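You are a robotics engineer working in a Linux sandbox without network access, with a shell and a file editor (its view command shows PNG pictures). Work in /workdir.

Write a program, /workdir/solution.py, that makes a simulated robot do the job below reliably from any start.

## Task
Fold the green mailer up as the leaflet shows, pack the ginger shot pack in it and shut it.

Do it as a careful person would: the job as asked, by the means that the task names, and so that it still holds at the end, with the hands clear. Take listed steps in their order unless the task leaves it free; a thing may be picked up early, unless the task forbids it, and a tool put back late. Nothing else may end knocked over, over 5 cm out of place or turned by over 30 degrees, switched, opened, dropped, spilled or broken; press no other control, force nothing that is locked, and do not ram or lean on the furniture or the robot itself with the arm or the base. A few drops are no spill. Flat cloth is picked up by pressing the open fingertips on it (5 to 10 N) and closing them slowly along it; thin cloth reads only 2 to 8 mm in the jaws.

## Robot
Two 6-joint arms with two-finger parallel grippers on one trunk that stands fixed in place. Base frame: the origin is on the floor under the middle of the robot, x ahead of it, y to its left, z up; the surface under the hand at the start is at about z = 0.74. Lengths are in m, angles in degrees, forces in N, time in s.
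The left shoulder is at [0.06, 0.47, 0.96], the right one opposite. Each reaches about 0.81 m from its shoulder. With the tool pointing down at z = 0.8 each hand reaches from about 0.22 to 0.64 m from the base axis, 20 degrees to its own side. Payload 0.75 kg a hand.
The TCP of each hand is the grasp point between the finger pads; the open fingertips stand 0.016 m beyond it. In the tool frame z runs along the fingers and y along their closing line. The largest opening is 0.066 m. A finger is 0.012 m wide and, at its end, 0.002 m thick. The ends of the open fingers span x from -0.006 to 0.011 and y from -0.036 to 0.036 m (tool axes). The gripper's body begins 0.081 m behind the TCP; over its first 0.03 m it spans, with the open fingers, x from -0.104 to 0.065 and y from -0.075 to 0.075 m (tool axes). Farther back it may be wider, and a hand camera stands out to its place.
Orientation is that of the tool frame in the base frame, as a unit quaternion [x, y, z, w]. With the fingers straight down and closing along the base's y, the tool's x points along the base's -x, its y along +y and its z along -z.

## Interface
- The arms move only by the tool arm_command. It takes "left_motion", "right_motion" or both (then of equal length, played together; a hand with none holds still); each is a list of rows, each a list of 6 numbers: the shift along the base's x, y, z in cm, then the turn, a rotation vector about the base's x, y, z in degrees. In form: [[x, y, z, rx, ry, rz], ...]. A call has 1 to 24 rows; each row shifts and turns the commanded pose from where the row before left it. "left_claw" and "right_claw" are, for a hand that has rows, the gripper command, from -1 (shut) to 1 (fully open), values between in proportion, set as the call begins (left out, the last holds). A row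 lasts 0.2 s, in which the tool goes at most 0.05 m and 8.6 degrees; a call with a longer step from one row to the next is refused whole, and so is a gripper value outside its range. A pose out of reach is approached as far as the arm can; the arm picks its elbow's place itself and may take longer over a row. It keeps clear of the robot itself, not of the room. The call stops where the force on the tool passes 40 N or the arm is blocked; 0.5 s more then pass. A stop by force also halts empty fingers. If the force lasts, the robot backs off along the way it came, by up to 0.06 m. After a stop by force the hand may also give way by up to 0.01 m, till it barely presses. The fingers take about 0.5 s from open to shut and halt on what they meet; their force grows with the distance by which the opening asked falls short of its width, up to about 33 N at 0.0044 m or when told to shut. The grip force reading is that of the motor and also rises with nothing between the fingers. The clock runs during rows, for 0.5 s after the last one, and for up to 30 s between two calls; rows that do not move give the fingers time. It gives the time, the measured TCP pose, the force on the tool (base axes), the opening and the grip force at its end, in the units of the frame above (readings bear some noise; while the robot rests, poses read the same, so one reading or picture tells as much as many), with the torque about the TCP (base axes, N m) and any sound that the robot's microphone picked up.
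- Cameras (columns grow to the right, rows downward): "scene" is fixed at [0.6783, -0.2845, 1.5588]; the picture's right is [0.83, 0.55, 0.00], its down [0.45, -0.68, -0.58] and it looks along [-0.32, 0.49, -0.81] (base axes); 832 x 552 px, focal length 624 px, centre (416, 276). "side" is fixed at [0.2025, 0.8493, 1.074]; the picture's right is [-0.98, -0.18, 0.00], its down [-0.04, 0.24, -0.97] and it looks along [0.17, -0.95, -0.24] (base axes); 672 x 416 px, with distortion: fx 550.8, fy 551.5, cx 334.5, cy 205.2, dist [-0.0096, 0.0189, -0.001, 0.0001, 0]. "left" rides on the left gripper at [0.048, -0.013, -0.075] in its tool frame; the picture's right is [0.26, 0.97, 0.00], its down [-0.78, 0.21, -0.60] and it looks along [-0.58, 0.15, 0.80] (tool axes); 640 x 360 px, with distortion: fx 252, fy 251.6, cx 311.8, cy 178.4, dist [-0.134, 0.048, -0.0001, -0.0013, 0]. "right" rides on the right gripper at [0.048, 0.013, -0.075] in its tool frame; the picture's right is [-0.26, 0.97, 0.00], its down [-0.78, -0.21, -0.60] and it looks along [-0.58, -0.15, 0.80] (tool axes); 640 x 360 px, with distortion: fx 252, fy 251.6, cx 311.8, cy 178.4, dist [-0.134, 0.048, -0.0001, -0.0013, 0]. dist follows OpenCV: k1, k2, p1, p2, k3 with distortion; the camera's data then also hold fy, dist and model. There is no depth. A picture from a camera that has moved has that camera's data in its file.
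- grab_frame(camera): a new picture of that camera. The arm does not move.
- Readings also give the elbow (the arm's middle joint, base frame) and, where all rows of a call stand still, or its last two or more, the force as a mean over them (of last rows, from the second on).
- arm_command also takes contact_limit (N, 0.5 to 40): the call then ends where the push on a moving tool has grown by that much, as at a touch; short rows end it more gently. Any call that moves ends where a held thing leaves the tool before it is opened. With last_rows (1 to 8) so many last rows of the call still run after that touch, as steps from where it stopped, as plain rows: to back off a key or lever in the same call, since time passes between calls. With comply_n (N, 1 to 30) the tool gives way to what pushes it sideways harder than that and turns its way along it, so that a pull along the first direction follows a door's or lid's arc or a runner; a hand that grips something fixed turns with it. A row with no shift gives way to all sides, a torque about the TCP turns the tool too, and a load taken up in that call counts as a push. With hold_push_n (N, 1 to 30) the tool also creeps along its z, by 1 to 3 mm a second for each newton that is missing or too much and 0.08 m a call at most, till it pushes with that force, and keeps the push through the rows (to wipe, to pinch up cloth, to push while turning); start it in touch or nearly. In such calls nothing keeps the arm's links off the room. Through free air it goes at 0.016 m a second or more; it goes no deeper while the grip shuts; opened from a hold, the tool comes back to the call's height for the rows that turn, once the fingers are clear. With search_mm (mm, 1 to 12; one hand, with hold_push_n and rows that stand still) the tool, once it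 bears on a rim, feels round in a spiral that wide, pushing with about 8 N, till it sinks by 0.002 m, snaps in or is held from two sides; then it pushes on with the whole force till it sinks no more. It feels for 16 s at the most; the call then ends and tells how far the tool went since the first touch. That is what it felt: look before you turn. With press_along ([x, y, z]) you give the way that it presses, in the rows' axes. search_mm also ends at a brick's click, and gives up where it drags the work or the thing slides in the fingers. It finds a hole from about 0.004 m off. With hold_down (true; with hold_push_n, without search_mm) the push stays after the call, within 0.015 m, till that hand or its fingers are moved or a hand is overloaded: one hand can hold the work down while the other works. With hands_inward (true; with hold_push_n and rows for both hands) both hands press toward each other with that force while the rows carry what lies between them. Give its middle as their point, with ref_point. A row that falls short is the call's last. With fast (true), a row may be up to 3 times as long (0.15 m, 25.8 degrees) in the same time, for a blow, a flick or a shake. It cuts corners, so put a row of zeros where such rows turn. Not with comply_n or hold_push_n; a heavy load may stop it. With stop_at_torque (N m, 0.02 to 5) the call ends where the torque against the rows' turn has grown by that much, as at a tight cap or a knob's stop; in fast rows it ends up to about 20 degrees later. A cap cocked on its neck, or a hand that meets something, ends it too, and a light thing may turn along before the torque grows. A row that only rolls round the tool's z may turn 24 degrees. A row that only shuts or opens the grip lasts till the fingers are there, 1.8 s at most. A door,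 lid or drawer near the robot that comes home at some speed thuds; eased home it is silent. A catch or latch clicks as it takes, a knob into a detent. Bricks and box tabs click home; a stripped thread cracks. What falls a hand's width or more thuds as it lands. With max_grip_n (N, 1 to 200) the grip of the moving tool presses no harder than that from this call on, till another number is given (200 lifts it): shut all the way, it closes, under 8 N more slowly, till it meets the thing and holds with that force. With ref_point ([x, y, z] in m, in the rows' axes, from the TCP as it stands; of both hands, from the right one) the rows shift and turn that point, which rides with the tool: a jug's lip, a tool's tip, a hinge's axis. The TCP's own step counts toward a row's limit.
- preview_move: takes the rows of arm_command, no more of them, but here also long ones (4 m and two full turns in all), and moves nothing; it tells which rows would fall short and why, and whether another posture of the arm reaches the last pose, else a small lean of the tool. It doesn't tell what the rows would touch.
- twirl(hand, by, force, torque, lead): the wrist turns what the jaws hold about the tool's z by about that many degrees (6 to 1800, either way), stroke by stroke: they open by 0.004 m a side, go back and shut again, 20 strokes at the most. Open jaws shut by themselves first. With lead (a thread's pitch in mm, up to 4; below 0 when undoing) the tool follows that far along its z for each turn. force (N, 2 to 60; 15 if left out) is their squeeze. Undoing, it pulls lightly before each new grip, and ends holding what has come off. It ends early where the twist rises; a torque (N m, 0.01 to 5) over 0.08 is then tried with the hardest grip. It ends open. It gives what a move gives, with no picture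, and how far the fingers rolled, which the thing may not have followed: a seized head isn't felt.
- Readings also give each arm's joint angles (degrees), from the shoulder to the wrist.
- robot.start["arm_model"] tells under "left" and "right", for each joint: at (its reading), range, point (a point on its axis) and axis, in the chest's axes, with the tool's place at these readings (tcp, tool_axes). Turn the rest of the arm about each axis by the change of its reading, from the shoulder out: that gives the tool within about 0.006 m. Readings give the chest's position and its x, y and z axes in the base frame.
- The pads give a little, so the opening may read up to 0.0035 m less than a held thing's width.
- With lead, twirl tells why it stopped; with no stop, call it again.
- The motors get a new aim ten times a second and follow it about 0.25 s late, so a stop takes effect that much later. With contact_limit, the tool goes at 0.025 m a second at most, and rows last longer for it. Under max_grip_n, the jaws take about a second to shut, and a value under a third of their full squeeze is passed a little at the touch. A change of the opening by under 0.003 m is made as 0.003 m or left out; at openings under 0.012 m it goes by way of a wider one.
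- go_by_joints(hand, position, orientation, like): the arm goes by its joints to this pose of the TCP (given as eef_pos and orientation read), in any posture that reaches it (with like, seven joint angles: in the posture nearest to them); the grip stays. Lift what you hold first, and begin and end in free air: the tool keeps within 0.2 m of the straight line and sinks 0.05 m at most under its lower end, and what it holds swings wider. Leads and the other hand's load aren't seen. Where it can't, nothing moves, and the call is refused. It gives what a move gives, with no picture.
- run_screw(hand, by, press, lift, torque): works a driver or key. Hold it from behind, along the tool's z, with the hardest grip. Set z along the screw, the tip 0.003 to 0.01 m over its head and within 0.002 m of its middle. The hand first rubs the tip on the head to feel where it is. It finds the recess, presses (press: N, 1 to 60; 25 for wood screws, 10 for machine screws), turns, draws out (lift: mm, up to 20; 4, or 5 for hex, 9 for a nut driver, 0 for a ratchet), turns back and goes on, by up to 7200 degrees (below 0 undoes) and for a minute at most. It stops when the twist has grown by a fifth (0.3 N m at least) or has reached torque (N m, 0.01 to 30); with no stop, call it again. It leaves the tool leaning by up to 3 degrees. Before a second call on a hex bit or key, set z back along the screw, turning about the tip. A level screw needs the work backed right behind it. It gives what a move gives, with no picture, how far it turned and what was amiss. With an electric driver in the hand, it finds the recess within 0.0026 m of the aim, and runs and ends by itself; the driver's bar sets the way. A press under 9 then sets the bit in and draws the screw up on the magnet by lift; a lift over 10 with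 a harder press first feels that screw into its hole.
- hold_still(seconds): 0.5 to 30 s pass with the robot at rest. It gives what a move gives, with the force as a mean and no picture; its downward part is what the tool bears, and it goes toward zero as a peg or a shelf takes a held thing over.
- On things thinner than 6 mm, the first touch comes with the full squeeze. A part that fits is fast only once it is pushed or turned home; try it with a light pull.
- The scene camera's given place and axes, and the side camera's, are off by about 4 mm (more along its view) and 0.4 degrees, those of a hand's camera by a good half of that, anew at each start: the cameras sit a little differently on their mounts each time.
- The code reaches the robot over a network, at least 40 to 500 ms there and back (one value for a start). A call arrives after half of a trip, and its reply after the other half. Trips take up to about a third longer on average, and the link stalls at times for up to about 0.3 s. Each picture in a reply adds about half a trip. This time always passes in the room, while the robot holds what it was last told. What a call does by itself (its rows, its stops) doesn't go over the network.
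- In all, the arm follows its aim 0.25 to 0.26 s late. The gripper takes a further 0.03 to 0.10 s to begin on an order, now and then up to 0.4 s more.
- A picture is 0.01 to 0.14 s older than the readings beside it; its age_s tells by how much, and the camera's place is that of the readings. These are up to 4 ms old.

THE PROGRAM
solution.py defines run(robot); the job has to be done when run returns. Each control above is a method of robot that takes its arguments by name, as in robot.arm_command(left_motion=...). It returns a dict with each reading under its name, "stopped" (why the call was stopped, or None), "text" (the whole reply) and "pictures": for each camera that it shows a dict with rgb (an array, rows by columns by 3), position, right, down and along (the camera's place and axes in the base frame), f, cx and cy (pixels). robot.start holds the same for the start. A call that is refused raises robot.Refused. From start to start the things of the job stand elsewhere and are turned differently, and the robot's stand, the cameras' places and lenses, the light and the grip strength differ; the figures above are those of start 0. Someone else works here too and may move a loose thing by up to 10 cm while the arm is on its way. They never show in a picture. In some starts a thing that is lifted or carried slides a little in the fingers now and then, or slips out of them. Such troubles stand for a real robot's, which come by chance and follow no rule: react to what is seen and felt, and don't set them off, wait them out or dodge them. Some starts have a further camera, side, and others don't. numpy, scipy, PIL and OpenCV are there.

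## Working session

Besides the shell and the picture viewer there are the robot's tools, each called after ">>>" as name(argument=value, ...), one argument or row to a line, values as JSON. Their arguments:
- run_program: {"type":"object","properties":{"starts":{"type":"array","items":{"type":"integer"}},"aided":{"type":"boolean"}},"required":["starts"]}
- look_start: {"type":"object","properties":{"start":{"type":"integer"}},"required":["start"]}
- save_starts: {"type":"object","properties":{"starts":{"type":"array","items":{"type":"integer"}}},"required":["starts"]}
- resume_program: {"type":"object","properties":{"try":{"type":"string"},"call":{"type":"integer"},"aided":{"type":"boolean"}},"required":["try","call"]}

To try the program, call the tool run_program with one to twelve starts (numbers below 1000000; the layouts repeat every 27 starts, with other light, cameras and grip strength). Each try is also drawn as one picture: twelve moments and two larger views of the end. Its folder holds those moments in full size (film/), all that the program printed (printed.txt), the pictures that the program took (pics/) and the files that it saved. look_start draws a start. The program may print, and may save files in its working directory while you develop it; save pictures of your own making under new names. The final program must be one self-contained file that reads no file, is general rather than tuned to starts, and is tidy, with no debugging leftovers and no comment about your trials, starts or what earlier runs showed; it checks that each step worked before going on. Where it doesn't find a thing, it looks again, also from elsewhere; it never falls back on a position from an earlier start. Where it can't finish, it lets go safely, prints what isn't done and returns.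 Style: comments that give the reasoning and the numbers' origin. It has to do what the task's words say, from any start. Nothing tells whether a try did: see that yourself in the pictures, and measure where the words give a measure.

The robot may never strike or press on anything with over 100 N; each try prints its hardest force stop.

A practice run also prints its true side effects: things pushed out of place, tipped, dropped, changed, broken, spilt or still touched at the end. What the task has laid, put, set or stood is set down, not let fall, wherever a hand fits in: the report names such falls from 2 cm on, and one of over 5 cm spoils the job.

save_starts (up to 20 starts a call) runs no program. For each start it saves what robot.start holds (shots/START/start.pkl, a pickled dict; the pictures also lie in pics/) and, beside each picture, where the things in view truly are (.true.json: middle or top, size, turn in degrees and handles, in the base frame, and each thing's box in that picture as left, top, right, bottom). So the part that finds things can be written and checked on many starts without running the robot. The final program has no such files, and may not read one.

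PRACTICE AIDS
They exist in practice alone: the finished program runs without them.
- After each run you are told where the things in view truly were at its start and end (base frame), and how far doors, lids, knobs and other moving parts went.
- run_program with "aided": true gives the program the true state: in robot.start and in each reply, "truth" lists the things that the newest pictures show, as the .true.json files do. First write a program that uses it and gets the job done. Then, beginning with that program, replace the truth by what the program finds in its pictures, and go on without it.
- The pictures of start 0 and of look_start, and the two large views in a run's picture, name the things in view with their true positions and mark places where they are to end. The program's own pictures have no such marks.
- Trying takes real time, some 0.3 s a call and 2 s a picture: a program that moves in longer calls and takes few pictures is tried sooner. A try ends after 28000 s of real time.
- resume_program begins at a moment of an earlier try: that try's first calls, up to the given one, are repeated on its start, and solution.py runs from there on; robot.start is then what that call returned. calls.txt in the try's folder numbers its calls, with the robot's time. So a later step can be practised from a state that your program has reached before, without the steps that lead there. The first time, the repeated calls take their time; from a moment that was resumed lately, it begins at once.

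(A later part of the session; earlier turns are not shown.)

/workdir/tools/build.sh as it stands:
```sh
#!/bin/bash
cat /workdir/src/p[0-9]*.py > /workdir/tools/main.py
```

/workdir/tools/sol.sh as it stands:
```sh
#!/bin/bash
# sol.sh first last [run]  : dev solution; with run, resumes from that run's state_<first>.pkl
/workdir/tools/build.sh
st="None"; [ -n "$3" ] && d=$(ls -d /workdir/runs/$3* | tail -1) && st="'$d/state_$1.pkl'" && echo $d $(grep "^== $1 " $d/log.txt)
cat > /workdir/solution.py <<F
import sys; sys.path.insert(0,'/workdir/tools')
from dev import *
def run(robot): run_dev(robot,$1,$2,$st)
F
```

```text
truly, at the start (base frame, m): green mailer middle [0.297, 0.07, 0.741], turned -89.0 degrees; ginger shot pack middle [0.436, -0.109, 0.758], turned 72.0 degrees; green mailer inside top [0.301, 0.07, 0.743], turned -89.0 degrees; green mailer left back ear middle [0.37, 0.179, 0.741], turned to 0.0 degrees (shut 90.0, open 0.0); green mailer left outer wall middle [0.295, 0.182, 0.741], turned to -0.0 degrees (shut 90.0, open 0.0); green mailer left wall top middle [0.295, 0.21, 0.741], turned to 0.0 degrees (shut 90.0, open 0.0); green mailer left lid wing middle [0.448, 0.167, 0.741], turned to 0.0 degrees (shut 90.0, open 0.0); green mailer left inner wall middle [0.294, 0.237, 0.741], turned to 0.0 degrees (shut 90.0, open 0.0); green mailer right wall top middle [0.3, -0.07, 0.741], turned to 0.0 degrees (shut 90.0, open 0.0); green mailer right inner wall middle [0.301, -0.097, 0.741], turned to 0.0 degrees (shut 90.0, open 0.0); green mailer right outer wall middle [0.3, -0.043, 0.741], turned to -0.0 degrees (shut 90.0, open 0.0); green mailer right front ear middle [0.224, -0.039, 0.741], turned to -0.0 degrees (shut 90.0, open 0.0);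 green mailer back wall middle [0.374, 0.071, 0.741], turned to -0.0 degrees (shut 90.0, open 0.0); green mailer right back ear middle [0.375, -0.036, 0.741], turned to 0.0 degrees (shut 90.0, open 0.0); green mailer lid middle [0.449, 0.073, 0.741], turned to -0.0 degrees (shut 90.0, open 0.0); green mailer left front ear middle [0.22, 0.176, 0.741], turned to -0.0 degrees (shut 90.0, open 0.0)
truly, at the end (base frame, m): green mailer middle [0.354, -0.005, 0.741], turned -96.0 degrees; ginger shot pack middle [0.353, -0.005, 0.761], turned 84.0 degrees; green mailer inside top [0.358, -0.006, 0.743], turned -96.0 degrees; kale wad middle [0.381, -0.25, 0.764], turned -85.0 degrees; pineapple cube middle [0.31, -0.275, 0.764], turned -111.0 degrees; green mailer right wall top middle [0.345, -0.09, 0.789], turned to 94.4 degrees (shut 90.0, open 0.0); kale wad middle [0.377, -0.307, 0.764], turned -98.0 degrees; green mailer left wall top middle [0.363, 0.08, 0.789], turned to 89.9 degrees (shut 90.0, open 0.0); green mailer right outer wall middle [0.345, -0.093, 0.766], turned to 89.4 degrees (shut 90.0, open 0.0); green mailer right back ear middle [0.374, -0.093, 0.764], turned to 89.5 degrees (shut 90.0, open 0.0); green mailer right inner wall middle [0.346, -0.086, 0.765], turned to 84.7 degrees (shut 90.0, open 0.0); green mailer left outer wall middle [0.363, 0.083, 0.766], turned to 89.4 degrees (shut 90.0, open 0.0); green mailer left front ear middle [0.333, 0.083, 0.764], turned to 89.4 degrees (shut 90.0, open 0.0); green mailer right lid wing middle [0.346, -0.078, 0.77], turned to 103.4 degrees (shut 90.0, open 0.0); green mailer right front ear middle [0.315, -0.087, 0.764], turned to 89.4 degrees (shut 90.0, open 0.0); pineapple cube middle [0.305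, -0.335, 0.764], turned -97.0 degrees
truly, parts that move: green mailer left back ear turns from 90 (shut) to 0 (open) degrees: 0 at the start, -17.9 to 146.4 on the way, 89.5 at the end; green mailer left outer wall turns from 90 (shut) to 0 (open) degrees: -0 at the start, -0 to 90.6 on the way, 89.4 at the end; green mailer left wall top turns from 90 (shut) to 0 (open) degrees: 0 at the start, 0 to 99.5 on the way, 89.9 at the end; green mailer left lid wing turns from 90 (shut) to 0 (open) degrees: 0 at the start, 0 to 172 on the way, 101.6 at the end; green mailer left inner wall turns from 90 (shut) to 0 (open) degrees: 0 at the start, 0 to 107.9 on the way, 89.2 at the end; green mailer right wall top turns from 90 (shut) to 0 (open) degrees: 0 at the start, -0.2 to 98.5 on the way, 94.4 at the end; green mailer right inner wall turns from 90 (shut) to 0 (open) degrees: 0 at the start, 0 to 100.6 on the way, 84.7 at the end; green mailer right outer wall turns from 90 (shut) to 0 (open) degrees: -0 at the start, -0 to 90.9 on the way, 89.4 at the end
The mailer is folded, packed and shut.

start 126: the program ran to its end; ended at 1125 s after 613 calls; force stops 0; side effects: none; picture: runs/073_start126/film.png
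truly, at the start (base frame, m): green mailer middle [0.302, 0.006, 0.741], turned -72.0 degrees; ginger shot pack middle [0.485, -0.238, 0.758], turned 65.0 degrees; green mailer inside top [0.306, 0.007, 0.743], turned -72.0 degrees; kale wad middle [0.381, -0.4, 0.764], turned -85.0 degrees; green mailer left outer wall middle [0.266, 0.112, 0.741], turned to -0.0 degrees (shut 90.0, open 0.0); green mailer right inner wall middle [0.355, -0.152, 0.741], turned to 0.0 degrees (shut 90.0, open 0.0); green mailer back wall middle [0.375, 0.03, 0.741], turned to -0.0 degrees (shut 90.0, open 0.0); green mailer front wall middle [0.23, -0.018, 0.741], turned to 0.0 degrees (shut 90.0, open 0.0); green mailer left wall top middle [0.258, 0.138, 0.741], turned to 0.0 degrees (shut 90.0, open 0.0); green mailer left back ear middle [0.339, 0.131, 0.741], turned to 0.0 degrees (shut 90.0, open 0.0); green mailer left front ear middle [0.197, 0.084, 0.741], turned to -0.0 degrees (shut 90.0, open 0.0); pineapple cube middle [0.31, -0.425, 0.764], turned -111.0 degrees; green mailer left inner wall middle [0.249, 0.164, 0.741], turned to 0.0 degrees (shut 90.0, open 0.0); kale wad middle [0.377, -0.457, 0.764], turned -98.0 degrees; green mailer right wall top middle [0.346, -0.127, 0.741], turned to 0.0 degrees (shut 90.0, open 0.0); green mailer right outer wall middle [0.338, -0.101, 0.741], turned to 0.0 degrees (shut 90.0, open 0.0)
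truly, at the end (base frame, m): green mailer middle [0.358, 0.002, 0.741], turned -95.0 degrees; ginger shot pack middle [0.36, 0.0, 0.761], turned 85.0 degrees; green mailer inside top [0.362, 0.001, 0.743], turned -95.0 degrees; green mailer right wall top middle [0.351, -0.083, 0.789], turned to 91.9 degrees (shut 90.0, open 0.0); green mailer left wall top middle [0.366, 0.087, 0.789], turned to 92.2 degrees (shut 90.0, open 0.0); green mailer right outer wall middle [0.351, -0.086, 0.766], turned to 89.4 degrees (shut 90.0, open 0.0); green mailer left outer wall middle [0.366, 0.09, 0.766], turned to 89.4 degrees (shut 90.0, open 0.0); green mailer right back ear middle [0.38, -0.086, 0.764], turned to 89.5 degrees (shut 90.0, open 0.0); green mailer right inner wall middle [0.351, -0.079, 0.766], turned to 87.3 degrees (shut 90.0, open 0.0); green mailer left front ear middle [0.335, 0.089, 0.764], turned to 89.4 degrees (shut 90.0, open 0.0); green mailer right lid wing middle [0.352, -0.071, 0.77], turned to 103.2 degrees (shut 90.0, open 0.0); green mailer left inner wall middle [0.365, 0.083, 0.766], turned to 87.0 degrees (shut 90.0, open 0.0); green mailer right front ear middle [0.321, -0.081, 0.764], turned to 89.4 degrees (shut 90.0, open 0.0); green mailer left lid wing middle [0.364, 0.075, 0.77], turned to 102.0 degrees (shut 90.0, open 0.0); green mailer left back ear middle [0.395, 0.084, 0.764], turned to 89.5 degrees (shut 90.0, open 0.0); green mailer lid middle [0.359, 0.002, 0.787], turned to 91.2 degrees (shut 90.0, open 0.0)
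truly, parts that move: green mailer left outer wall turns from 90 (shut) to 0 (open) degrees: -0 at the start, -0 to 90.6 on the way, 89.4 at the end; green mailer right inner wall turns from 90 (shut) to 0 (open) degrees: 0 at the start, 0 to 100.5 on the way, 87.3 at the end; green mailer back wall turns from 90 (shut) to 0 (open) degrees: -0 at the start, -0 to 144.1 on the way, 91.4 at the end; green mailer front wall turns from 90 (shut) to 0 (open) degrees: 0 at the start, 0 to 138.6 on the way, 89.1 at the end; green mailer left wall top turns from 90 (shut) to 0 (open) degrees: 0 at the start, 0 to 99.9 on the way, 92.2 at the end; green mailer left back ear turns from 90 (shut) to 0 (open) degrees: 0 at the start, -17.7 to 144.9 on the way, 89.5 at the end; green mailer left front ear turns from 90 (shut) to 0 (open) degrees: -0 at the start, -8.5 to 141.9 on the way, 89.4 at the end; green mailer left inner wall turns from 90 (shut) to 0 (open) degrees: 0 at the start, 0 to 108.1 on the way, 87 at the end
The mailer is folded, packed and shut.

start 128: the program ran to its end; ended at 1381 s after 733 calls; force stops 0; side effects: none; picture: runs/073_start128/film.png
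truly, at the start (base frame, m): green mailer middle [0.356, 0.056, 0.741], turned -68.0 degrees; ginger shot pack middle [0.449, -0.194, 0.758], turned 91.0 degrees; green mailer inside top [0.36, 0.058, 0.743], turned -68.0 degrees; green mailer left back ear middle [0.385, 0.184, 0.741], turned to 0.0 degrees (shut 90.0, open 0.0); green mailer left outer wall middle [0.313, 0.16, 0.741], turned to -0.0 degrees (shut 90.0, open 0.0); green mailer back wall middle [0.427, 0.085, 0.741], turned to -0.0 degrees (shut 90.0, open 0.0); green mailer left lid wing middle [0.461, 0.201, 0.741], turned to 0.0 degrees (shut 90.0, open 0.0); green mailer left wall top middle [0.303, 0.186, 0.741], turned to 0.0 degrees (shut 90.0, open 0.0); green mailer left inner wall middle [0.293, 0.21, 0.741], turned to 0.0 degrees (shut 90.0, open 0.0); green mailer lid middle [0.496, 0.114, 0.741], turned to -0.0 degrees (shut 90.0, open 0.0); green mailer left front ear middle [0.245, 0.127, 0.741], turned to -0.0 degrees (shut 90.0, open 0.0); green mailer front wall middle [0.285, 0.027, 0.741], turned to 0.0 degrees (shut 90.0, open 0.0); green mailer tuck flap middle [0.562, 0.14, 0.741], turned to 0.0 degrees (shut 90.0, open 0.0); green mailer right back ear middle [0.466, -0.015, 0.741], turned to 0.0 degrees (shut 90.0, open 0.0); green mailer right front ear middle [0.327, -0.072, 0.741], turned to -0.0 degrees (shut 90.0, open 0.0); green mailer right lid wing middle [0.533, 0.027, 0.741], turned to 0.0 degrees (shut 90.0, open 0.0)
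truly, at the end (base frame, m): green mailer middle [0.361, 0.003, 0.741], turned -92.0 degrees; ginger shot pack middle [0.376, -0.003, 0.761], turned 89.0 degrees; green mailer inside top [0.365, 0.003, 0.743], turned -92.0 degrees; green mailer right lid wing middle [0.372, -0.071, 0.829], turned to 101.0 degrees (shut 90.0, open 0.0); green mailer left lid wing middle [0.378, 0.076, 0.829], turned to 100.9 degrees (shut 90.0, open 0.0); green mailer right wall top middle [0.358, -0.082, 0.789], turned to 94.2 degrees (shut 90.0, open 0.0); green mailer left wall top middle [0.364, 0.088, 0.789], turned to 94.4 degrees (shut 90.0, open 0.0); green mailer right outer wall middle [0.358, -0.085, 0.766], turned to 89.4 degrees (shut 90.0, open 0.0); green mailer left outer wall middle [0.364, 0.092, 0.766], turned to 89.4 degrees (shut 90.0, open 0.0); green mailer right inner wall middle [0.358, -0.078, 0.765], turned to 85.0 degrees (shut 90.0, open 0.0); green mailer right front ear middle [0.328, -0.081, 0.764], turned to 89.4 degrees (shut 90.0, open 0.0); green mailer left front ear middle [0.334, 0.089, 0.764], turned to 89.4 degrees (shut 90.0, open 0.0); green mailer right back ear middle [0.388, -0.083, 0.764], turned to 89.4 degrees (shut 90.0, open 0.0); green mailer left inner wall middle [0.364, 0.085, 0.765], turned to 84.7 degrees (shut 90.0, open 0.0); green mailer left back ear middle [0.394, 0.087, 0.764], turned to 89.4 degrees (shut 90.0, open 0.0); kale wad middle [0.381, -0.35, 0.764], turned -85.0 degrees
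truly, parts that move: green mailer left back ear turns from 90 (shut) to 0 (open) degrees: 0 at the start, -27.5 to 148.7 on the way, 89.4 at the end; green mailer left outer wall turns from 90 (shut) to 0 (open) degrees: -0 at the start, -0 to 90.6 on the way, 89.4 at the end; green mailer back wall turns from 90 (shut) to 0 (open) degrees: -0 at the start, -0 to 147.6 on the way, 90.2 at the end; green mailer left lid wing turns from 90 (shut) to 0 (open) degrees: 0 at the start, 0 to 172 on the way, 100.9 at the end; green mailer left wall top turns from 90 (shut) to 0 (open) degrees: 0 at the start, 0 to 100 on the way, 94.4 at the end; green mailer left inner wall turns from 90 (shut) to 0 (open) degrees: 0 at the start, -0.1 to 99.3 on the way, 84.7 at the end; green mailer lid turns from 90 (shut) to 0 (open) degrees: -0 at the start, -4.2 to 60.8 on the way, 26.4 at the end; green mailer left front ear turns from 90 (shut) to 0 (open) degrees: -0 at the start, -10.4 to 144.5 on the way, 89.4 at the end
While shutting the lid: the left hand has not got to where it was sent.
While shutting the lid: the left hand has not got to where it was sent.
While shutting the lid: the left hand has not got to where it was sent.
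While shutting the lid: the left hand has not got to where it was sent.
Stopped: shutting the lid did not succeed. Not done: shutting the lid, pressing the lid home.

start 129: the program ran to its end; ended at 1134 s after 584 calls; force stops 0; side effects: none; picture: runs/073_start129/film.png
truly, at the start (base frame, m): green mailer middle [0.325, 0.056, 0.741], turned -60.0 degrees; ginger shot pack middle [0.481, -0.165, 0.758], turned 65.0 degrees; green mailer inside top [0.328, 0.058, 0.743], turned -60.0 degrees; green mailer left lid wing middle [0.41, 0.214, 0.741], turned to 0.0 degrees (shut 90.0, open 0.0); green mailer left back ear middle [0.336, 0.186, 0.741], turned to 0.0 degrees (shut 90.0, open 0.0); green mailer back wall middle [0.391, 0.094, 0.741], turned to -0.0 degrees (shut 90.0, open 0.0); green mailer lid middle [0.456, 0.132, 0.741], turned to -0.0 degrees (shut 90.0, open 0.0); green mailer left outer wall middle [0.268, 0.153, 0.741], turned to -0.0 degrees (shut 90.0, open 0.0); green mailer left wall top middle [0.255, 0.177, 0.741], turned to 0.0 degrees (shut 90.0, open 0.0); green mailer left inner wall middle [0.241, 0.2, 0.741], turned to 0.0 degrees (shut 90.0, open 0.0); green mailer tuck flap middle [0.518, 0.167, 0.741], turned to 0.0 degrees (shut 90.0, open 0.0); green mailer right front ear middle [0.314, -0.075, 0.741], turned to -0.0 degrees (shut 90.0, open 0.0); green mailer right inner wall middle [0.409, -0.089, 0.741], turned to 0.0 degrees (shut 90.0, open 0.0); green mailer right wall top middle [0.395, -0.065, 0.741], turned to 0.0 degrees (shut 90.0, open 0.0); green mailer right outer wall middle [0.381, -0.042, 0.741], turned to 0.0 degrees (shut 90.0, open 0.0); green mailer right lid wing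 middle [0.504, 0.051, 0.741], turned to 0.0 degrees (shut 90.0, open 0.0)
truly, at the end (base frame, m): green mailer middle [0.367, -0.001, 0.741], turned -89.0 degrees; ginger shot pack middle [0.505, -0.221, 0.758], turned 90.0 degrees; green mailer inside top [0.371, -0.001, 0.743], turned -89.0 degrees; green mailer left inner wall middle [0.364, 0.144, 0.796], turned to 1.3 degrees (shut 90.0, open 0.0); green mailer right lid wing middle [0.422, -0.094, 0.842], turned to 1.3 degrees (shut 90.0, open 0.0); green mailer left lid wing middle [0.419, 0.094, 0.842], turned to -0.5 degrees (shut 90.0, open 0.0); green mailer left wall top middle [0.365, 0.125, 0.777], turned to 1.2 degrees (shut 90.0, open 0.0); green mailer right wall top middle [0.368, -0.086, 0.789], turned to 94.5 degrees (shut 90.0, open 0.0); kale wad middle [0.381, -0.3, 0.764], turned -85.0 degrees; green mailer right outer wall middle [0.368, -0.089, 0.766], turned to 89.4 degrees (shut 90.0, open 0.0); green mailer left outer wall middle [0.365, 0.105, 0.758], turned to 43.2 degrees (shut 90.0, open 0.0); green mailer right front ear middle [0.338, -0.086, 0.764], turned to 89.4 degrees (shut 90.0, open 0.0); green mailer right inner wall middle [0.368, -0.082, 0.765], turned to 84.6 degrees (shut 90.0, open 0.0); green mailer right back ear middle [0.398, -0.085, 0.764], turned to 89.4 degrees (shut 90.0, open 0.0); pineapple cube middle [0.31, -0.325, 0.764], turned -111.0 degrees; green mailer left front ear middle [0.335, 0.085, 0.764], turned to 85.7 degrees (shut 90.0, open 0.0)
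truly, parts that move: green mailer left lid wing turns from 90 (shut) to 0 (open) degrees: 0 at the start, -0.5 to 9.4 on the way, -0.5 at the end; green mailer left back ear turns from 90 (shut) to 0 (open) degrees: 0 at the start, -19.9 to 148.4 on the way, 85.5 at the end; green mailer back wall turns from 90 (shut) to 0 (open) degrees: -0 at the start, -0 to 144.9 on the way, 89.5 at the end; green mailer lid turns from 90 (shut) to 0 (open) degrees: -0 at the start, -1.9 to 14.2 on the way, -0.8 at the end; green mailer left outer wall turns from 90 (shut) to 0 (open) degrees: -0 at the start, -0 to 88 on the way, 43.2 at the end; green mailer left wall top turns from 90 (shut) to 0 (open) degrees: 0 at the start, 0 to 10.9 on the way, 1.2 at the end; green mailer left inner wall turns from 90 (shut) to 0 (open) degrees: 0 at the start, 0 to 9.7 on the way, 1.3 at the end; green mailer tuck flap turns from 90 (shut) to 0 (open) degrees: 0 at the start, 0 to 1 on the way, 0.9 at the end
Stopped: locking the left side wall did not succeed. Not done: locking the left side wall, putting the pack in, folding the left wing, folding the right wing and the tuck flap, shutting the lid, pressing the lid home.
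```

```bash
cd /workdir; cp solution.py /workdir/tools/fallback_073.py; ls runs/073_start129; ls runs/073_start129/pics | grep -v json | tail -60 | tr '\n' ' '; tail -5 runs/073_start129/calls.txt | cut -c1-200; sed -n '/def curl_side/,/def pack_in_box/p' src/p6_folds.py
```

```text
calls.txt
film
film.png
pics
printed.txt
solution.py
388_left.png 389_right.png 390_scene.png 402_left.png 403_right.png 404_scene.png 425_left.png 426_right.png 427_scene.png 439_left.png 440_right.png 441_scene.png 444_left.png 445_right.png 446_scene.png 455_left.png 456_right.png 457_scene.png 460_left.png 461_right.png 462_scene.png 466_left.png 467_right.png 468_scene.png 481_left.png 482_right.png 483_scene.png 495_left.png 496_right.png 497_scene.png 517_left.png 518_right.png 519_scene.png 522_left.png 523_right.png 524_scene.png 528_left.png 529_right.png 530_scene.png 550_left.png 551_right.png 552_scene.png 555_left.png 556_right.png 557_scene.png 561_left.png 562_right.png 563_scene.png 583_left.png 584_right.png 585_scene.png 588_left.png 589_right.png 590_scene.png 594_left.png 595_right.png 596_scene.png 616_left.png 617_right.png 618_scene.png 580 1127.5 s grab_frame
581 1129.3 s arm_command
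582 1130.7 s arm_command
583 1132.2 s arm_command
584 1133.6 s arm_command
    def curl_side(self, hand):
        """Take the flap's end up by friction, to leave a gap under it.

        A hard push along the flap would buckle its last crease, which is better left stiff. So the
        pad turns under the edge as that rises, and the push eases off.
        """
        edge = Edge(self, hand, (0, 138), 90, (-6, 187.7), 270, 1.5)
        self.swing({hand: self.post(hand, self.at(hand, NO_FORCE, tool(0, 10, 180)).R)})
        point, pad = edge.catch(tool(0, 10, 180), 6)

        def at(angle, push, up=edge.force, gap=0):
            p, turn = edge.turned(angle, point + edge.outward * gap)
            return self.at(hand, p, tool(0, min(10 + angle * 0.7, 32), 180), pad, turn @ (edge.inward * push + UP * up))

        self.move(hand, at(0, 8, -2), at(8, 7, 1), at(20, 4.5), at(32, 3.5), at(44, 3), at(56, 3), at(68, 2), step=8)
        self.expect(hand + " outer", 3, 5)
        self.expect(hand + " top", 20, 10)
        self.expect(hand + " inner", 3, 4)
        self.wait(2)
        self.move(hand, at(50, 0, 0, 2), at(25, 0, 0, 12))
        self.move(hand, self.now(hand, (0, 10, 50)))

    def outer_pad(self, hand, opening, y, z, lean, force=(0, 0)):
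        """The pad of the finger that is outside the side wall, at y and z."""
        R = tool(*lean)
        return self.at(hand, (0, y, z), R, vec(3, np.sign(R[1, 1]) * opening / 2, 16), vec(0, *force))

    def raise_side(self, hand):
        """Wedge a finger under the curled flap and take the outer wall up against the ears."""
        def at(y, z, lean_y, force=(0, 0), lean_x=0):
            return self.outer_pad(hand, FULL, y, z, (lean_x, lean_y, 180), force)

        def on(angle, push=3):
            lean_x, lean_y = lookup(angle, [(0, 0, 46), (40, 0, 44), (70, -6, 34), (100, -10, 26)])
            c, s = np.cos(rad(angle)), np.sin(rad(angle))
            return at(88.2 + 37 * c + 1.5 * s, 1.4 + 37 * s - 1.5 * c, lean_y, (-push * s, push * c), lean_x)

        # The hand only lies down as it goes in, which keeps its body off what stands farther out.
        self.enter(hand, at(205, 60, 32), at(203, 25, 32), opening=FULL)
        self.move(hand, at(198, 9, 32), step=8)
        self.move(hand, at(192, 3, 33), step=4)
        self.move(hand, at(175, 3, 38), at(158, 3, 46, (-1, 0)), at(150, 3, 46, (-1, 0)), at(128, 5, 46, (-3, 2)), step=8)
        self.move(hand, *map(on, range(18, 91, 8)), step=8)
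        self.expect(hand + " outer", 51, 14)
        self.wait(6)
        self.move(hand, on(75, 0), on(60, 0), on(45, 0))
        self.move(hand, at(137, 35, 44), at(158, 62, 44), at(215, 75, 40))

    def straddle(self, hand, opening, y, z, lean_y=0, force=(0, 0)):
        """The jaws over the double wall; they lean to the front to keep the camera off the lid."""
        return self.outer_pad(hand, opening, y, z, (-9, lean_y, 0), force)

    def roll_side(self, hand):
        """Roll the flap over the ears with the inner finger, and go down with the jaws round the double wall.

        The finger pushes close to the flap's two creases. So the first of them, which is to drive
        the tabs down into their slots, gets the larger moment and is bent farthest.
        """
        def back_of_finger(y, z, lean_y=27, x_heading=0, force=(0, 0)):
            return self.at(hand, (0, y, z), tool(-9, lean_y, x_heading), vec(3, 13, 16), vec(0, *force))

        if self.mailer[hand + " top"] + self.mailer[hand + " inner"] < 75:
            self.enter(hand, back_of_finger(190, 90, 18, 10), back_of_finger(190, 60, 18, 10), opening=24)
            self.move(hand, back_of_finger(165, 50, 20, 8), back_of_finger(128, 64, 25, 4))
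            self.move(hand, back_of_finger(100, 69, force=(-2, 0)), back_of_finger(83, 68, force=(-4, 0)), step=8)
            self.move(hand, back_of_finger(76, 64, force=(-4, -2)), back_of_finger(71, 56, force=(-3, -5)), step=4)
        else:
            # A flap that was rolled before hangs too low for that: the outer finger raises the wall first.
            self.enter(hand, self.straddle(hand, FULL, 140, 90, 24), opening=FULL)
            self.move(hand, self.straddle(hand, FULL, 132, 32, 27))
            self.move(hand, self.straddle(hand, FULL, 108, 38, 27, (-2, 0)),
                      self.straddle(hand, FULL, 92, 43, 27, (-4, 0)), step=6)
            self.move(hand, self.straddle(hand, 24, 92, 43, 27, (-4, 0)), opening=24, still=3)
        self.expect(hand + " top", 45, 12)
        self.expect(hand + " inner", 40, 20)
        for opening, z, lean_y, down, rows in ((24, 36, 27, 7, 2), (24, 28, 20, 7, 2), (24, 21, 12, 5, 10), (27, 9, 0, 1, 1)):
            self.move(hand, self.straddle(hand, opening, 92, z, lean_y, (-1, -down)), step=4, opening=opening, still=rows)

    def latch_side(self, hand):
        """Squeeze the wall's foot to its thickness of 10 mm, where the tabs stand over their slots.

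        Often they click in at once. Else a harder squeeze gets them all the way, and a push takes them down.
        """
        for opening, down in ((10, 3), (7, 4), (7, 7), (5, 10)):
            self.move(hand, self.straddle(hand, 13, 90, 9), opening=opening, still=4, touching=True)
            if self.arms[hand].opening > 12.5:
                # The tabs jam on the base; rolling the hand outwards lifts them.
                self.move(hand, self.straddle(hand, 15, 90, 11, 5, (5, 4)), turn=2, still=3)
            self.move(hand, self.straddle(hand, 10, 90, 12), still=2, touching=True)
            self.move(hand, self.straddle(hand, 10, 90, 5, force=(0, -down)), step=2, still=3)
            if self.clicks >= 2:
                break
        self.move(hand, self.straddle(hand, 14, 92, 6), opening=14, still=2, touching=True)
        self.move(hand, self.straddle(hand, 30, 100, 12), opening=30, still=2, step=30)
        self.move(hand, self.straddle(hand, 30, 100, 75, 5))
        for name, angle, spread in (("outer", 72, 12), ("top", 60, 10), ("inner", 85, 15)):
            self.expect(f"{hand} {name}", angle, spread)

    def press_side(self, hand, x):
        """Press on the double wall's inner edge: the tabs are home at about 22 N."""
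        def at(z, push=0):
            return self.at(hand, (x, 83, z), tool(-9, 0, 0), force=vec(0, -0.1, -1) * push)

        self.move(hand, at(75), opening=0, still=2)
        self.move(hand, at(56), step=8)
        self.move(hand, at(52, 22), step=4, still=4)
        bore = abs(self.where(hand)[2] - 52) < 6
        self.move(hand, at(75))
        return bore

    def fold_side(self, hand):
        def bent(*names):
            return sum(self.mailer[f"{hand} {name}"] for name in names)

        def again():
            self.leave(hand)
            self.look()

        holder = OTHER[hand]
        self.pinch_front(holder, 44, tool(0, 20, 270))
        self.lean(holder, (0, 0, -15))
        self.look()
        if self.mailer["back"] < 83:
            self.square_back(hand)
        for _ in range(3):
            if bent("outer", "top", "inner") < 12:
                self.curl_side(hand)
                again()
        if bent("outer") < 35:
            self.raise_side(hand)
            again()
        # Each side has two tabs, each of which clicks once; nothing else here does.
        for _ in range(3):
            if bent("outer") < 35 or bent("outer") >= 80 and self.clicks >= 2:
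                break
            if bent("outer") < 80:
                self.clicks = 0
                self.roll_side(hand)
            else:
                self.enter(hand, self.straddle(hand, 30, 100, 90), opening=30)
                self.move(hand, self.straddle(hand, 30, 100, 12), step=8, touching=True)
            self.latch_side(hand)
            again()
        if bent("outer") < 80:
            raise Trouble(f"the {hand} side wall does not stay up")
        self.enter(hand, self.straddle(hand, 0, 100, 90), opening=0)
        # First in the middle, then over each tab if the two have not been heard.
        for x in (0, -25, 15):
            if self.press_side(hand, x) and self.clicks >= 2:
                self.locked.add(hand)
                for name, angle in (("outer", 89.5), ("top", 90), ("inner", 89), ("front ear", 89.5), ("back ear", 89.5)):
                    self.expect(f"{hand} {name}", angle, 1.5)
                self.expect("back", 88, 2)
                break
        self.release_front(holder)

    def pack_in_box(self):
```

View /workdir/runs/073_start129/film.png

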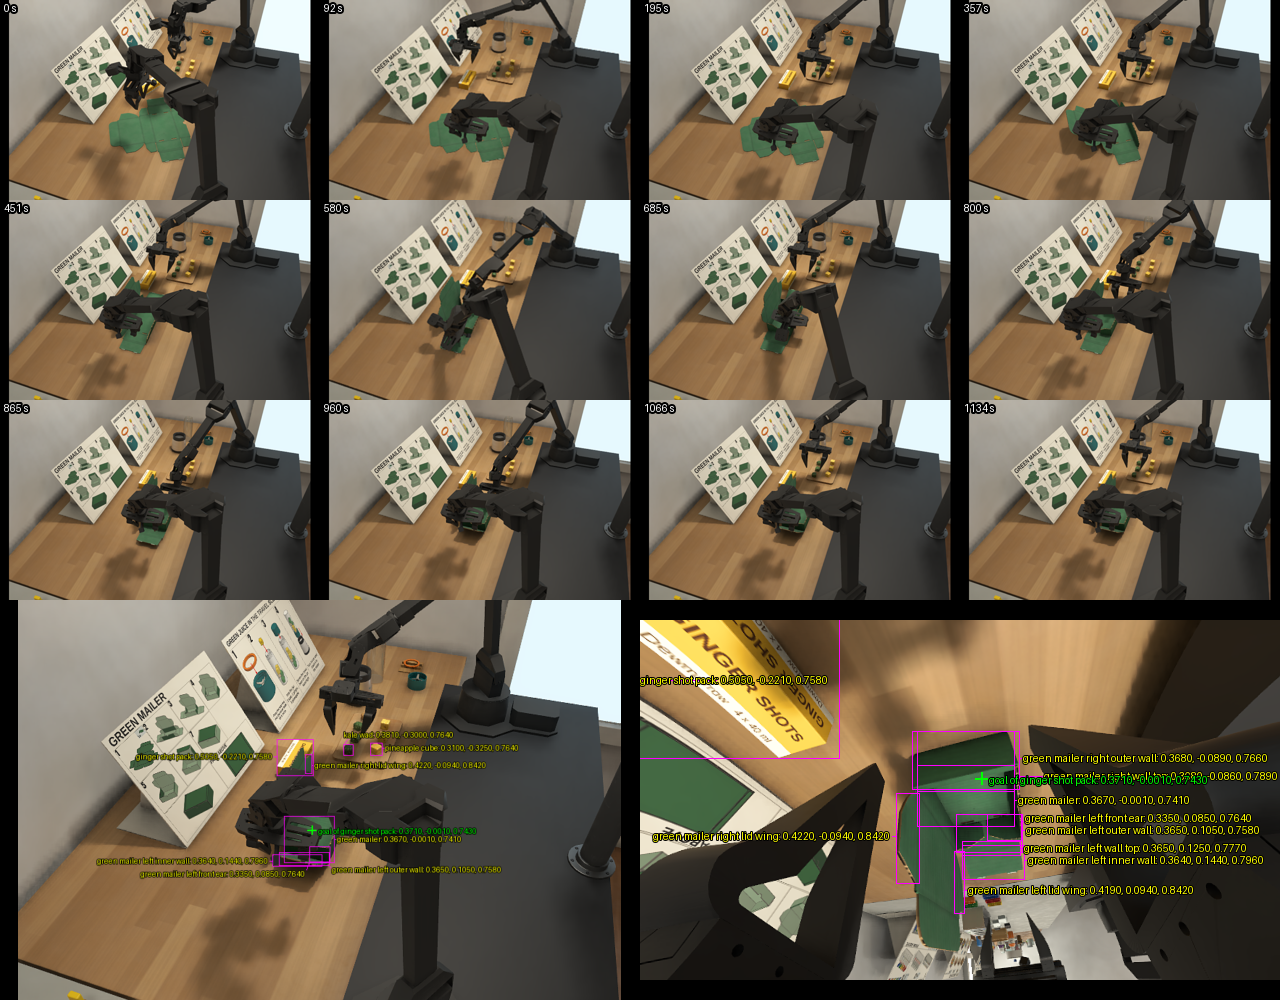

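```bash
cd /workdir; python3 - <<'E'
import cv2,numpy as np
d='runs/073_start129/pics/'
rows=[]
for n in (466,481,495,517):
    t=[cv2.imread(d+f'{n}_left.png'),cv2.imread(d+f'{n+1}_right.png'),cv2.imread(d+f'{n+2}_scene.png')]
    s=t[2];s=s[150:510,200:640]
    rows.append(np.hstack([t[0],t[1],s]))
cv2.imwrite('view/a.png',cv2.resize(np.vstack(rows),None,fx=.85,fy=.85,interpolation=cv2.INTER_AREA))
E
sed -n 95,158p src/p3_vision.py
```

```text
        under = self.card[self.cover(mailer.faces(self.position)) > 0]
        return vec(np.count_nonzero(under > 0), np.count_nonzero(under < 0))

    def match(self, mailer, reach):
        """Pair the picture's edges with the model's outline.

        Gives each pair's distance in pixels, the pixels per mm there, and how the distance changes
        with the mailer's state and with a shift and turn of the camera.
        """
        R, t = mailer.frames()
        faces = mailer.faces(self.position)
        points = np.vstack(faces)
        along = np.vstack([directions @ Ri.T for (_, directions), Ri in zip(RIMS, R)])
        points += along * 0.7
        pixels, depth = self.project(points)
        tangents = self.project(points + along)[0] - pixels
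        facing = np.sign(np.einsum("ij,ij->i", R[:, :, 2], self.position - t))[OWNER]
        normals = tangents[:, ::-1] * [-1, 1] * (facing / (norm(tangents, axis=1) + 1e-9))[:, None]
        beyond = np.round(pixels + 2.5 * normals).astype(int)
        outline = np.flatnonzero((depth > 15) & (beyond >= 0).all(1) & (beyond < self.size).all(1))
        outline = outline[self.cover(faces)[beyond[outline, 1], beyond[outline, 0]] == 0]
        if len(outline) == 0 or len(self.edges) == 0:
            return np.zeros(0), np.ones(0), np.zeros((0, len(mailer.state))), np.zeros((0, 6))
        # A difference in direction counts as a distance, so that corners pair with the right side.
        weight = 5 + 2 * reach * self.f / np.median(depth[outline])
        tree = cKDTree(np.c_[pixels[outline], normals[outline] * weight])
        nearest = outline[tree.query(np.c_[self.edges, self.normals * weight])[1]]
        scale, offset = self.f / depth[nearest], pixels[nearest] - self.edges
        good = ((norm(offset, axis=1) < (3 * reach + 2) * scale + 2)
                & (np.einsum("ij,ij->i", normals[nearest], self.normals) > 0.8))
        i, scale = nearest[good], scale[good]
        slant = -np.einsum("ij,ij->i", normals[i], pixels[i] - self.centre) / self.f
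        gradient = np.c_[normals[i], slant] * scale[:, None] @ self.axes.T
        axes, pivots = np.einsum("ijk,ik->ij", R, AXES), np.einsum("ijk,ik->ij", R, PIVOTS) + t
        by_angle = np.cross(points[i], gradient) @ axes.T - gradient @ np.cross(axes, pivots).T
        return (np.einsum("ij,ij->i", normals[i], offset[good]), scale,
                np.c_[gradient[:, :2], rad(by_angle) * MOVED_BY[OWNER[i]]],
                -np.c_[gradient, np.cross(points[i] - self.position, gradient)])


def fit(views, guess, spread, start=None, reaches=(6, 4, 2.5, 1.5, 1, 0.7, 0.5, 0.5)):
    """Fit the mailer, and each camera within its slack, to the edges: robust Gauss-Newton.

    Gives the mailer and the covariance of its state and of the cameras' corrections.
    """
    n = len(guess.state)
    placed = [(view.position, view.axes) for view in views]
    prior = np.concatenate([spread] + [view.slack for view in views]) ** -2.0
    x = np.zeros(len(prior))
    if start is not None:
        x[:n] = start.state - guess.state
    for reach in reaches:
        H, g = np.diag(prior), prior * x
        for k, view in enumerate(views):
            error, scale, by_state, by_camera = view.match(Mailer(guess.state + x[:n]), reach)
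            # Neighbouring edge points share their errors, so each counts as a fifth of a measurement.
            weight = 0.2 / ((reach * scale) ** 2 + 0.4 ** 2 + error ** 2)
            J, columns = np.c_[by_state, by_camera], np.r_[:n, n + 6 * k:n + 6 * k + 6]
            H[np.ix_(columns, columns)] += J.T @ (J * weight[:, None])
            g[columns] += J.T @ (weight * error)
        x -= np.linalg.solve(H, g)
        for view, (position, axes), change in zip(views, placed, x[n:].reshape(-1, 6)):
            view.position, view.axes = position + change[:3], expm(change[3:]) @ axes
    return Mailer(guess.state + x[:n]), np.linalg.inv(H)
```

View /workdir/view/a.png

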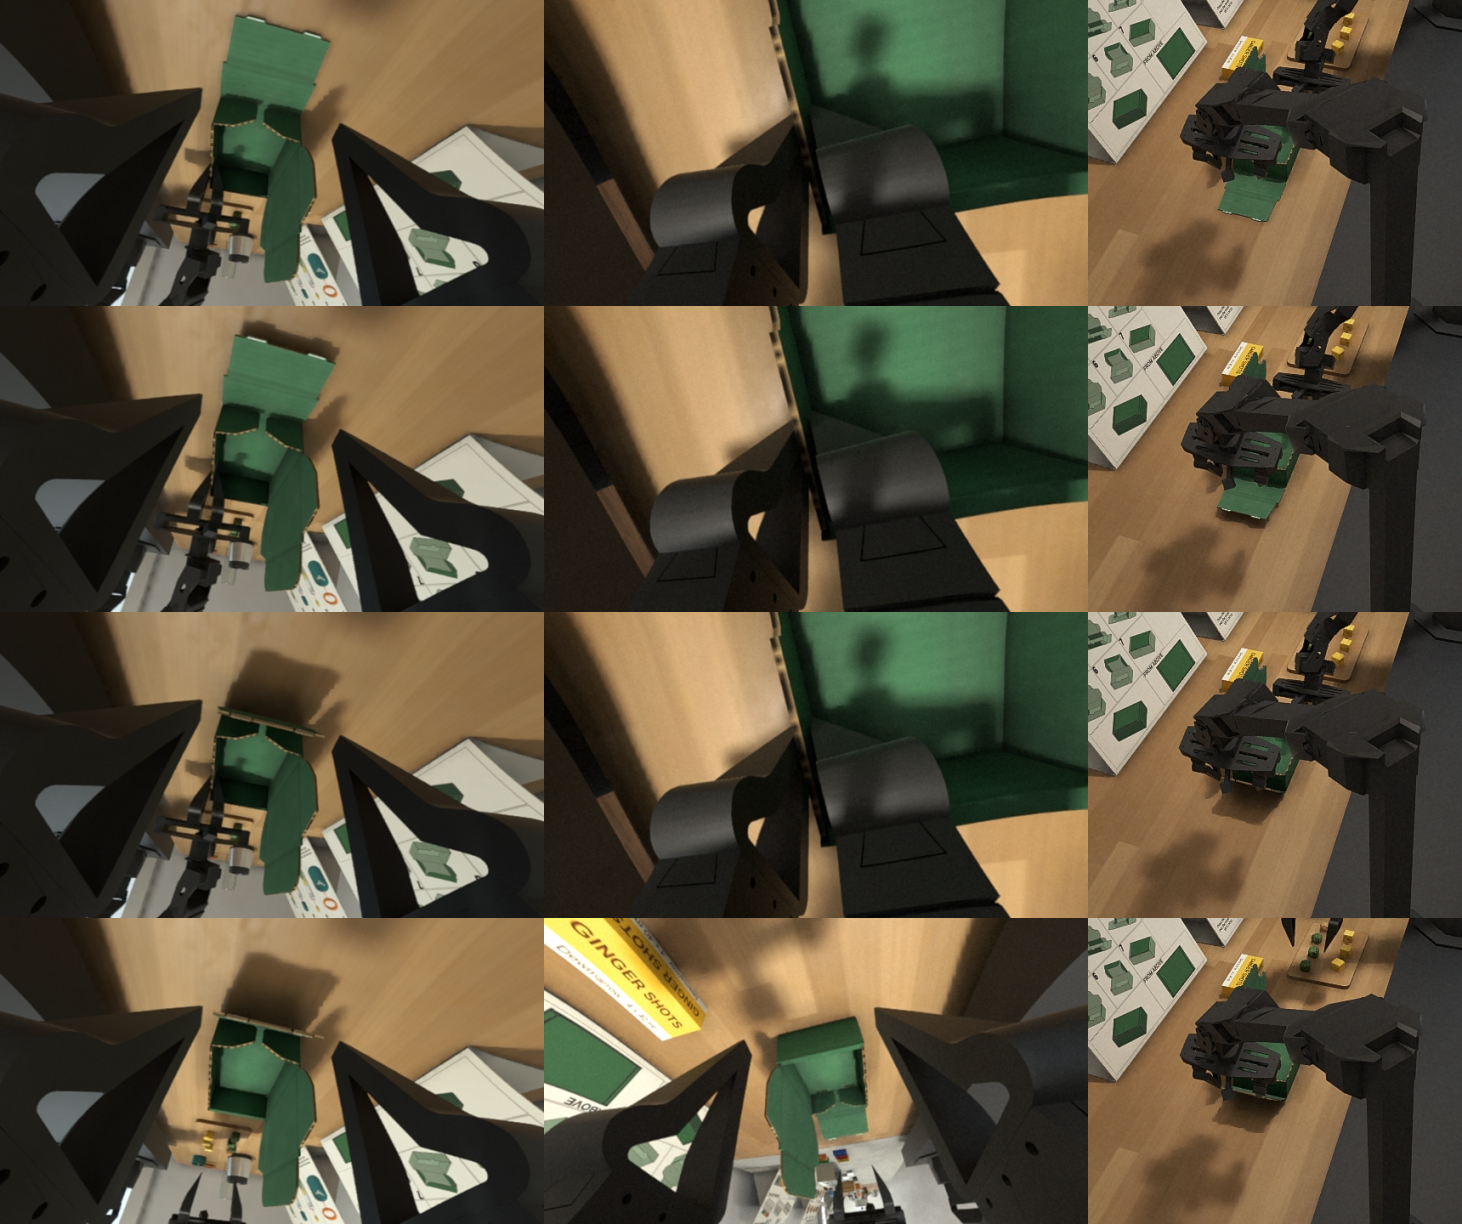

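```bash
cd /workdir; for s in 128 124; do ls runs/073_start$s/pics | grep "_right.png" | tail -26 | tr '\n' ' '; echo; done; python3 - <<'E'
import cv2,numpy as np,glob
for s,out,k in ((128,'a',24),):
    fs=sorted(glob.glob(f'runs/073_start{s}/pics/*_right.png'))[-k:]
    t=[cv2.putText(cv2.resize(cv2.imread(f),(400,225),interpolation=cv2.INTER_AREA),f.split('/')[-1][:3],(5,20),0,.7,(0,255,255),2) for f in fs]
    cv2.imwrite(f'view/{out}.png',np.vstack([np.hstack(t[i:i+4]) for i in range(0,k,4)]))
E
```

```text
486_right.png 501_right.png 515_right.png 537_right.png 551_right.png 554_right.png 558_right.png 563_right.png 575_right.png 581_right.png 586_right.png 593_right.png 610_right.png 615_right.png 622_right.png 643_right.png 650_right.png 668_right.png 673_right.png 684_right.png 691_right.png 711_right.png 718_right.png 738_right.png 745_right.png 766_right.png 
373_right.png 387_right.png 419_right.png 433_right.png 447_right.png 452_right.png 463_right.png 468_right.png 474_right.png 489_right.png 503_right.png 525_right.png 539_right.png 543_right.png 557_right.png 561_right.png 574_right.png 580_right.png 585_right.png 592_right.png 609_right.png 614_right.png 621_right.png 642_right.png 649_right.png 669_right.png 
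```

View /workdir/view/a.png

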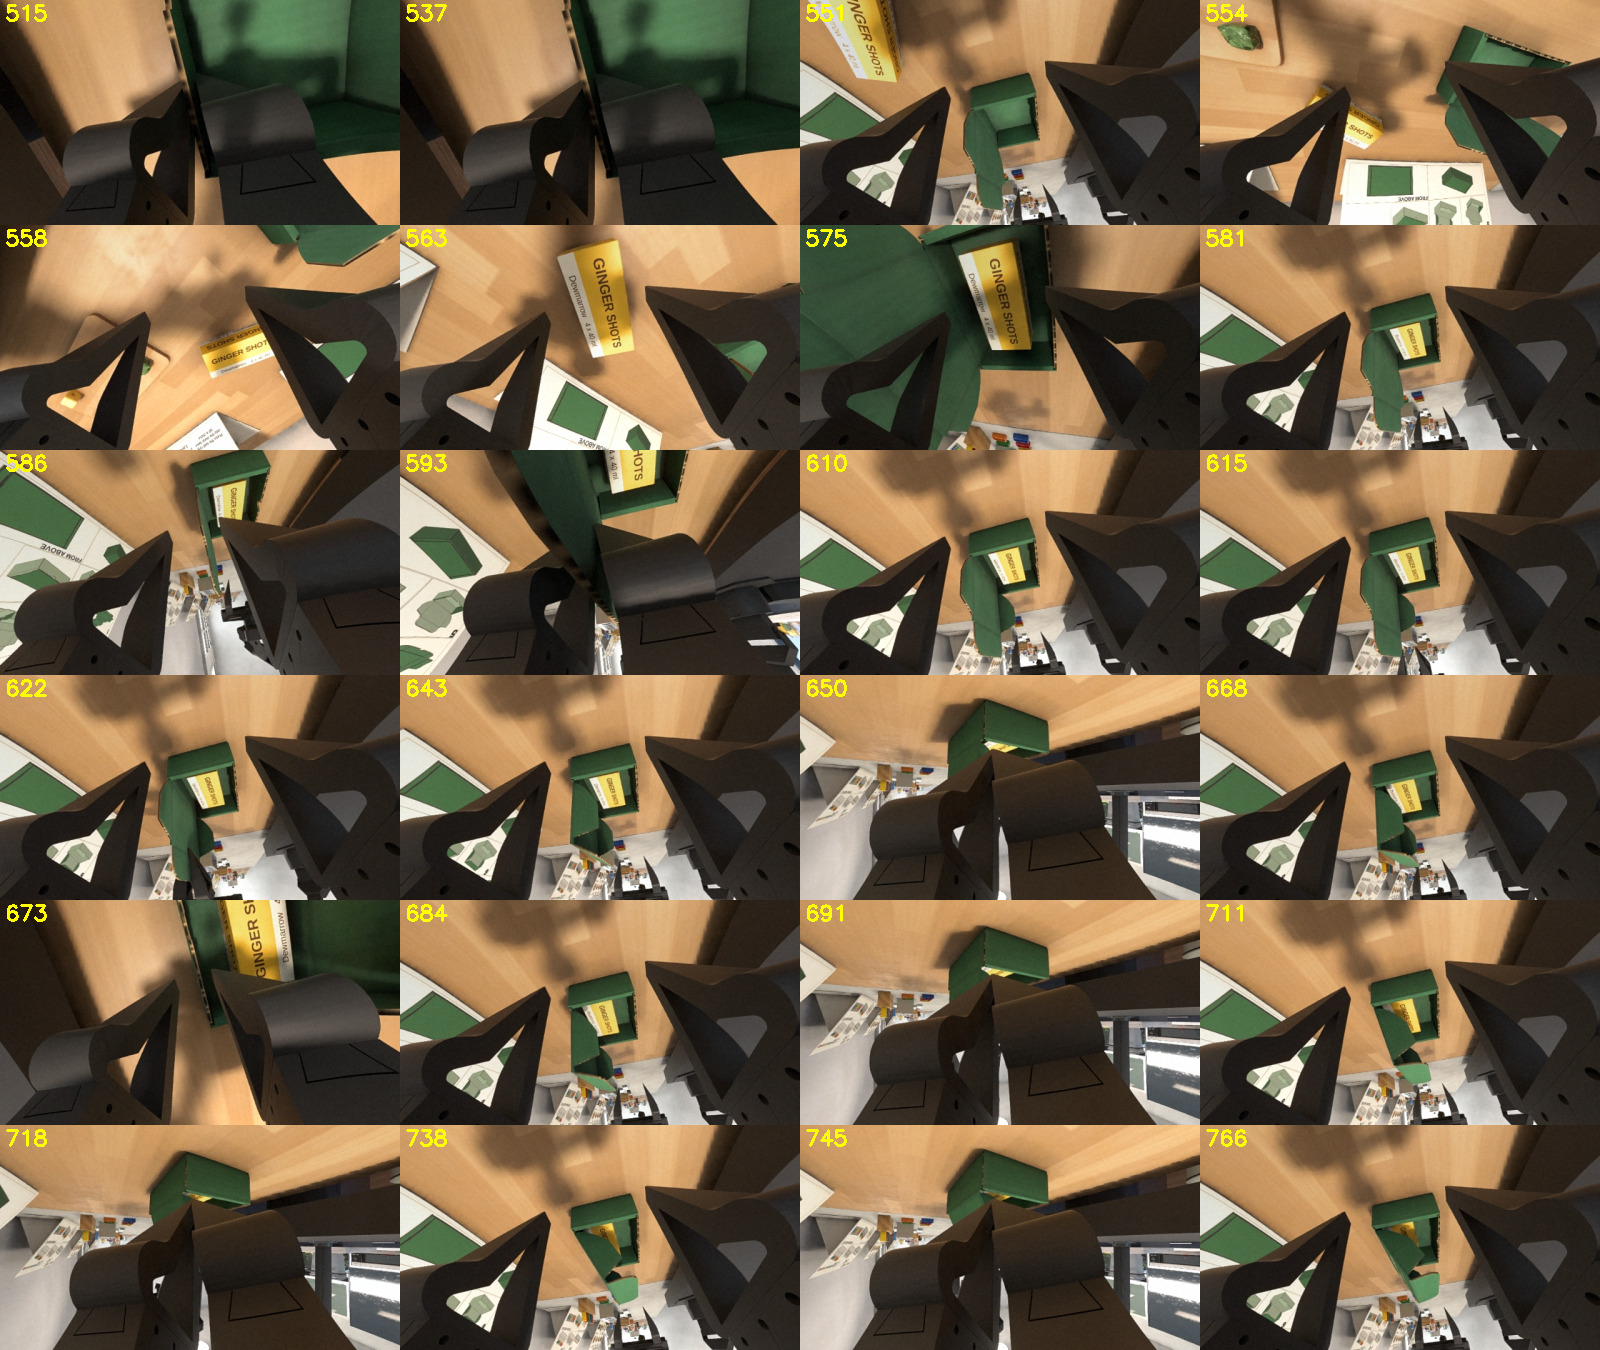

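```bash
cd /workdir; tools/sol.sh -1 99; cat solution.py
```

```text
import sys; sys.path.insert(0,'/workdir/tools')
from dev import *
def run(robot): run_dev(robot,-1,99,None)
```

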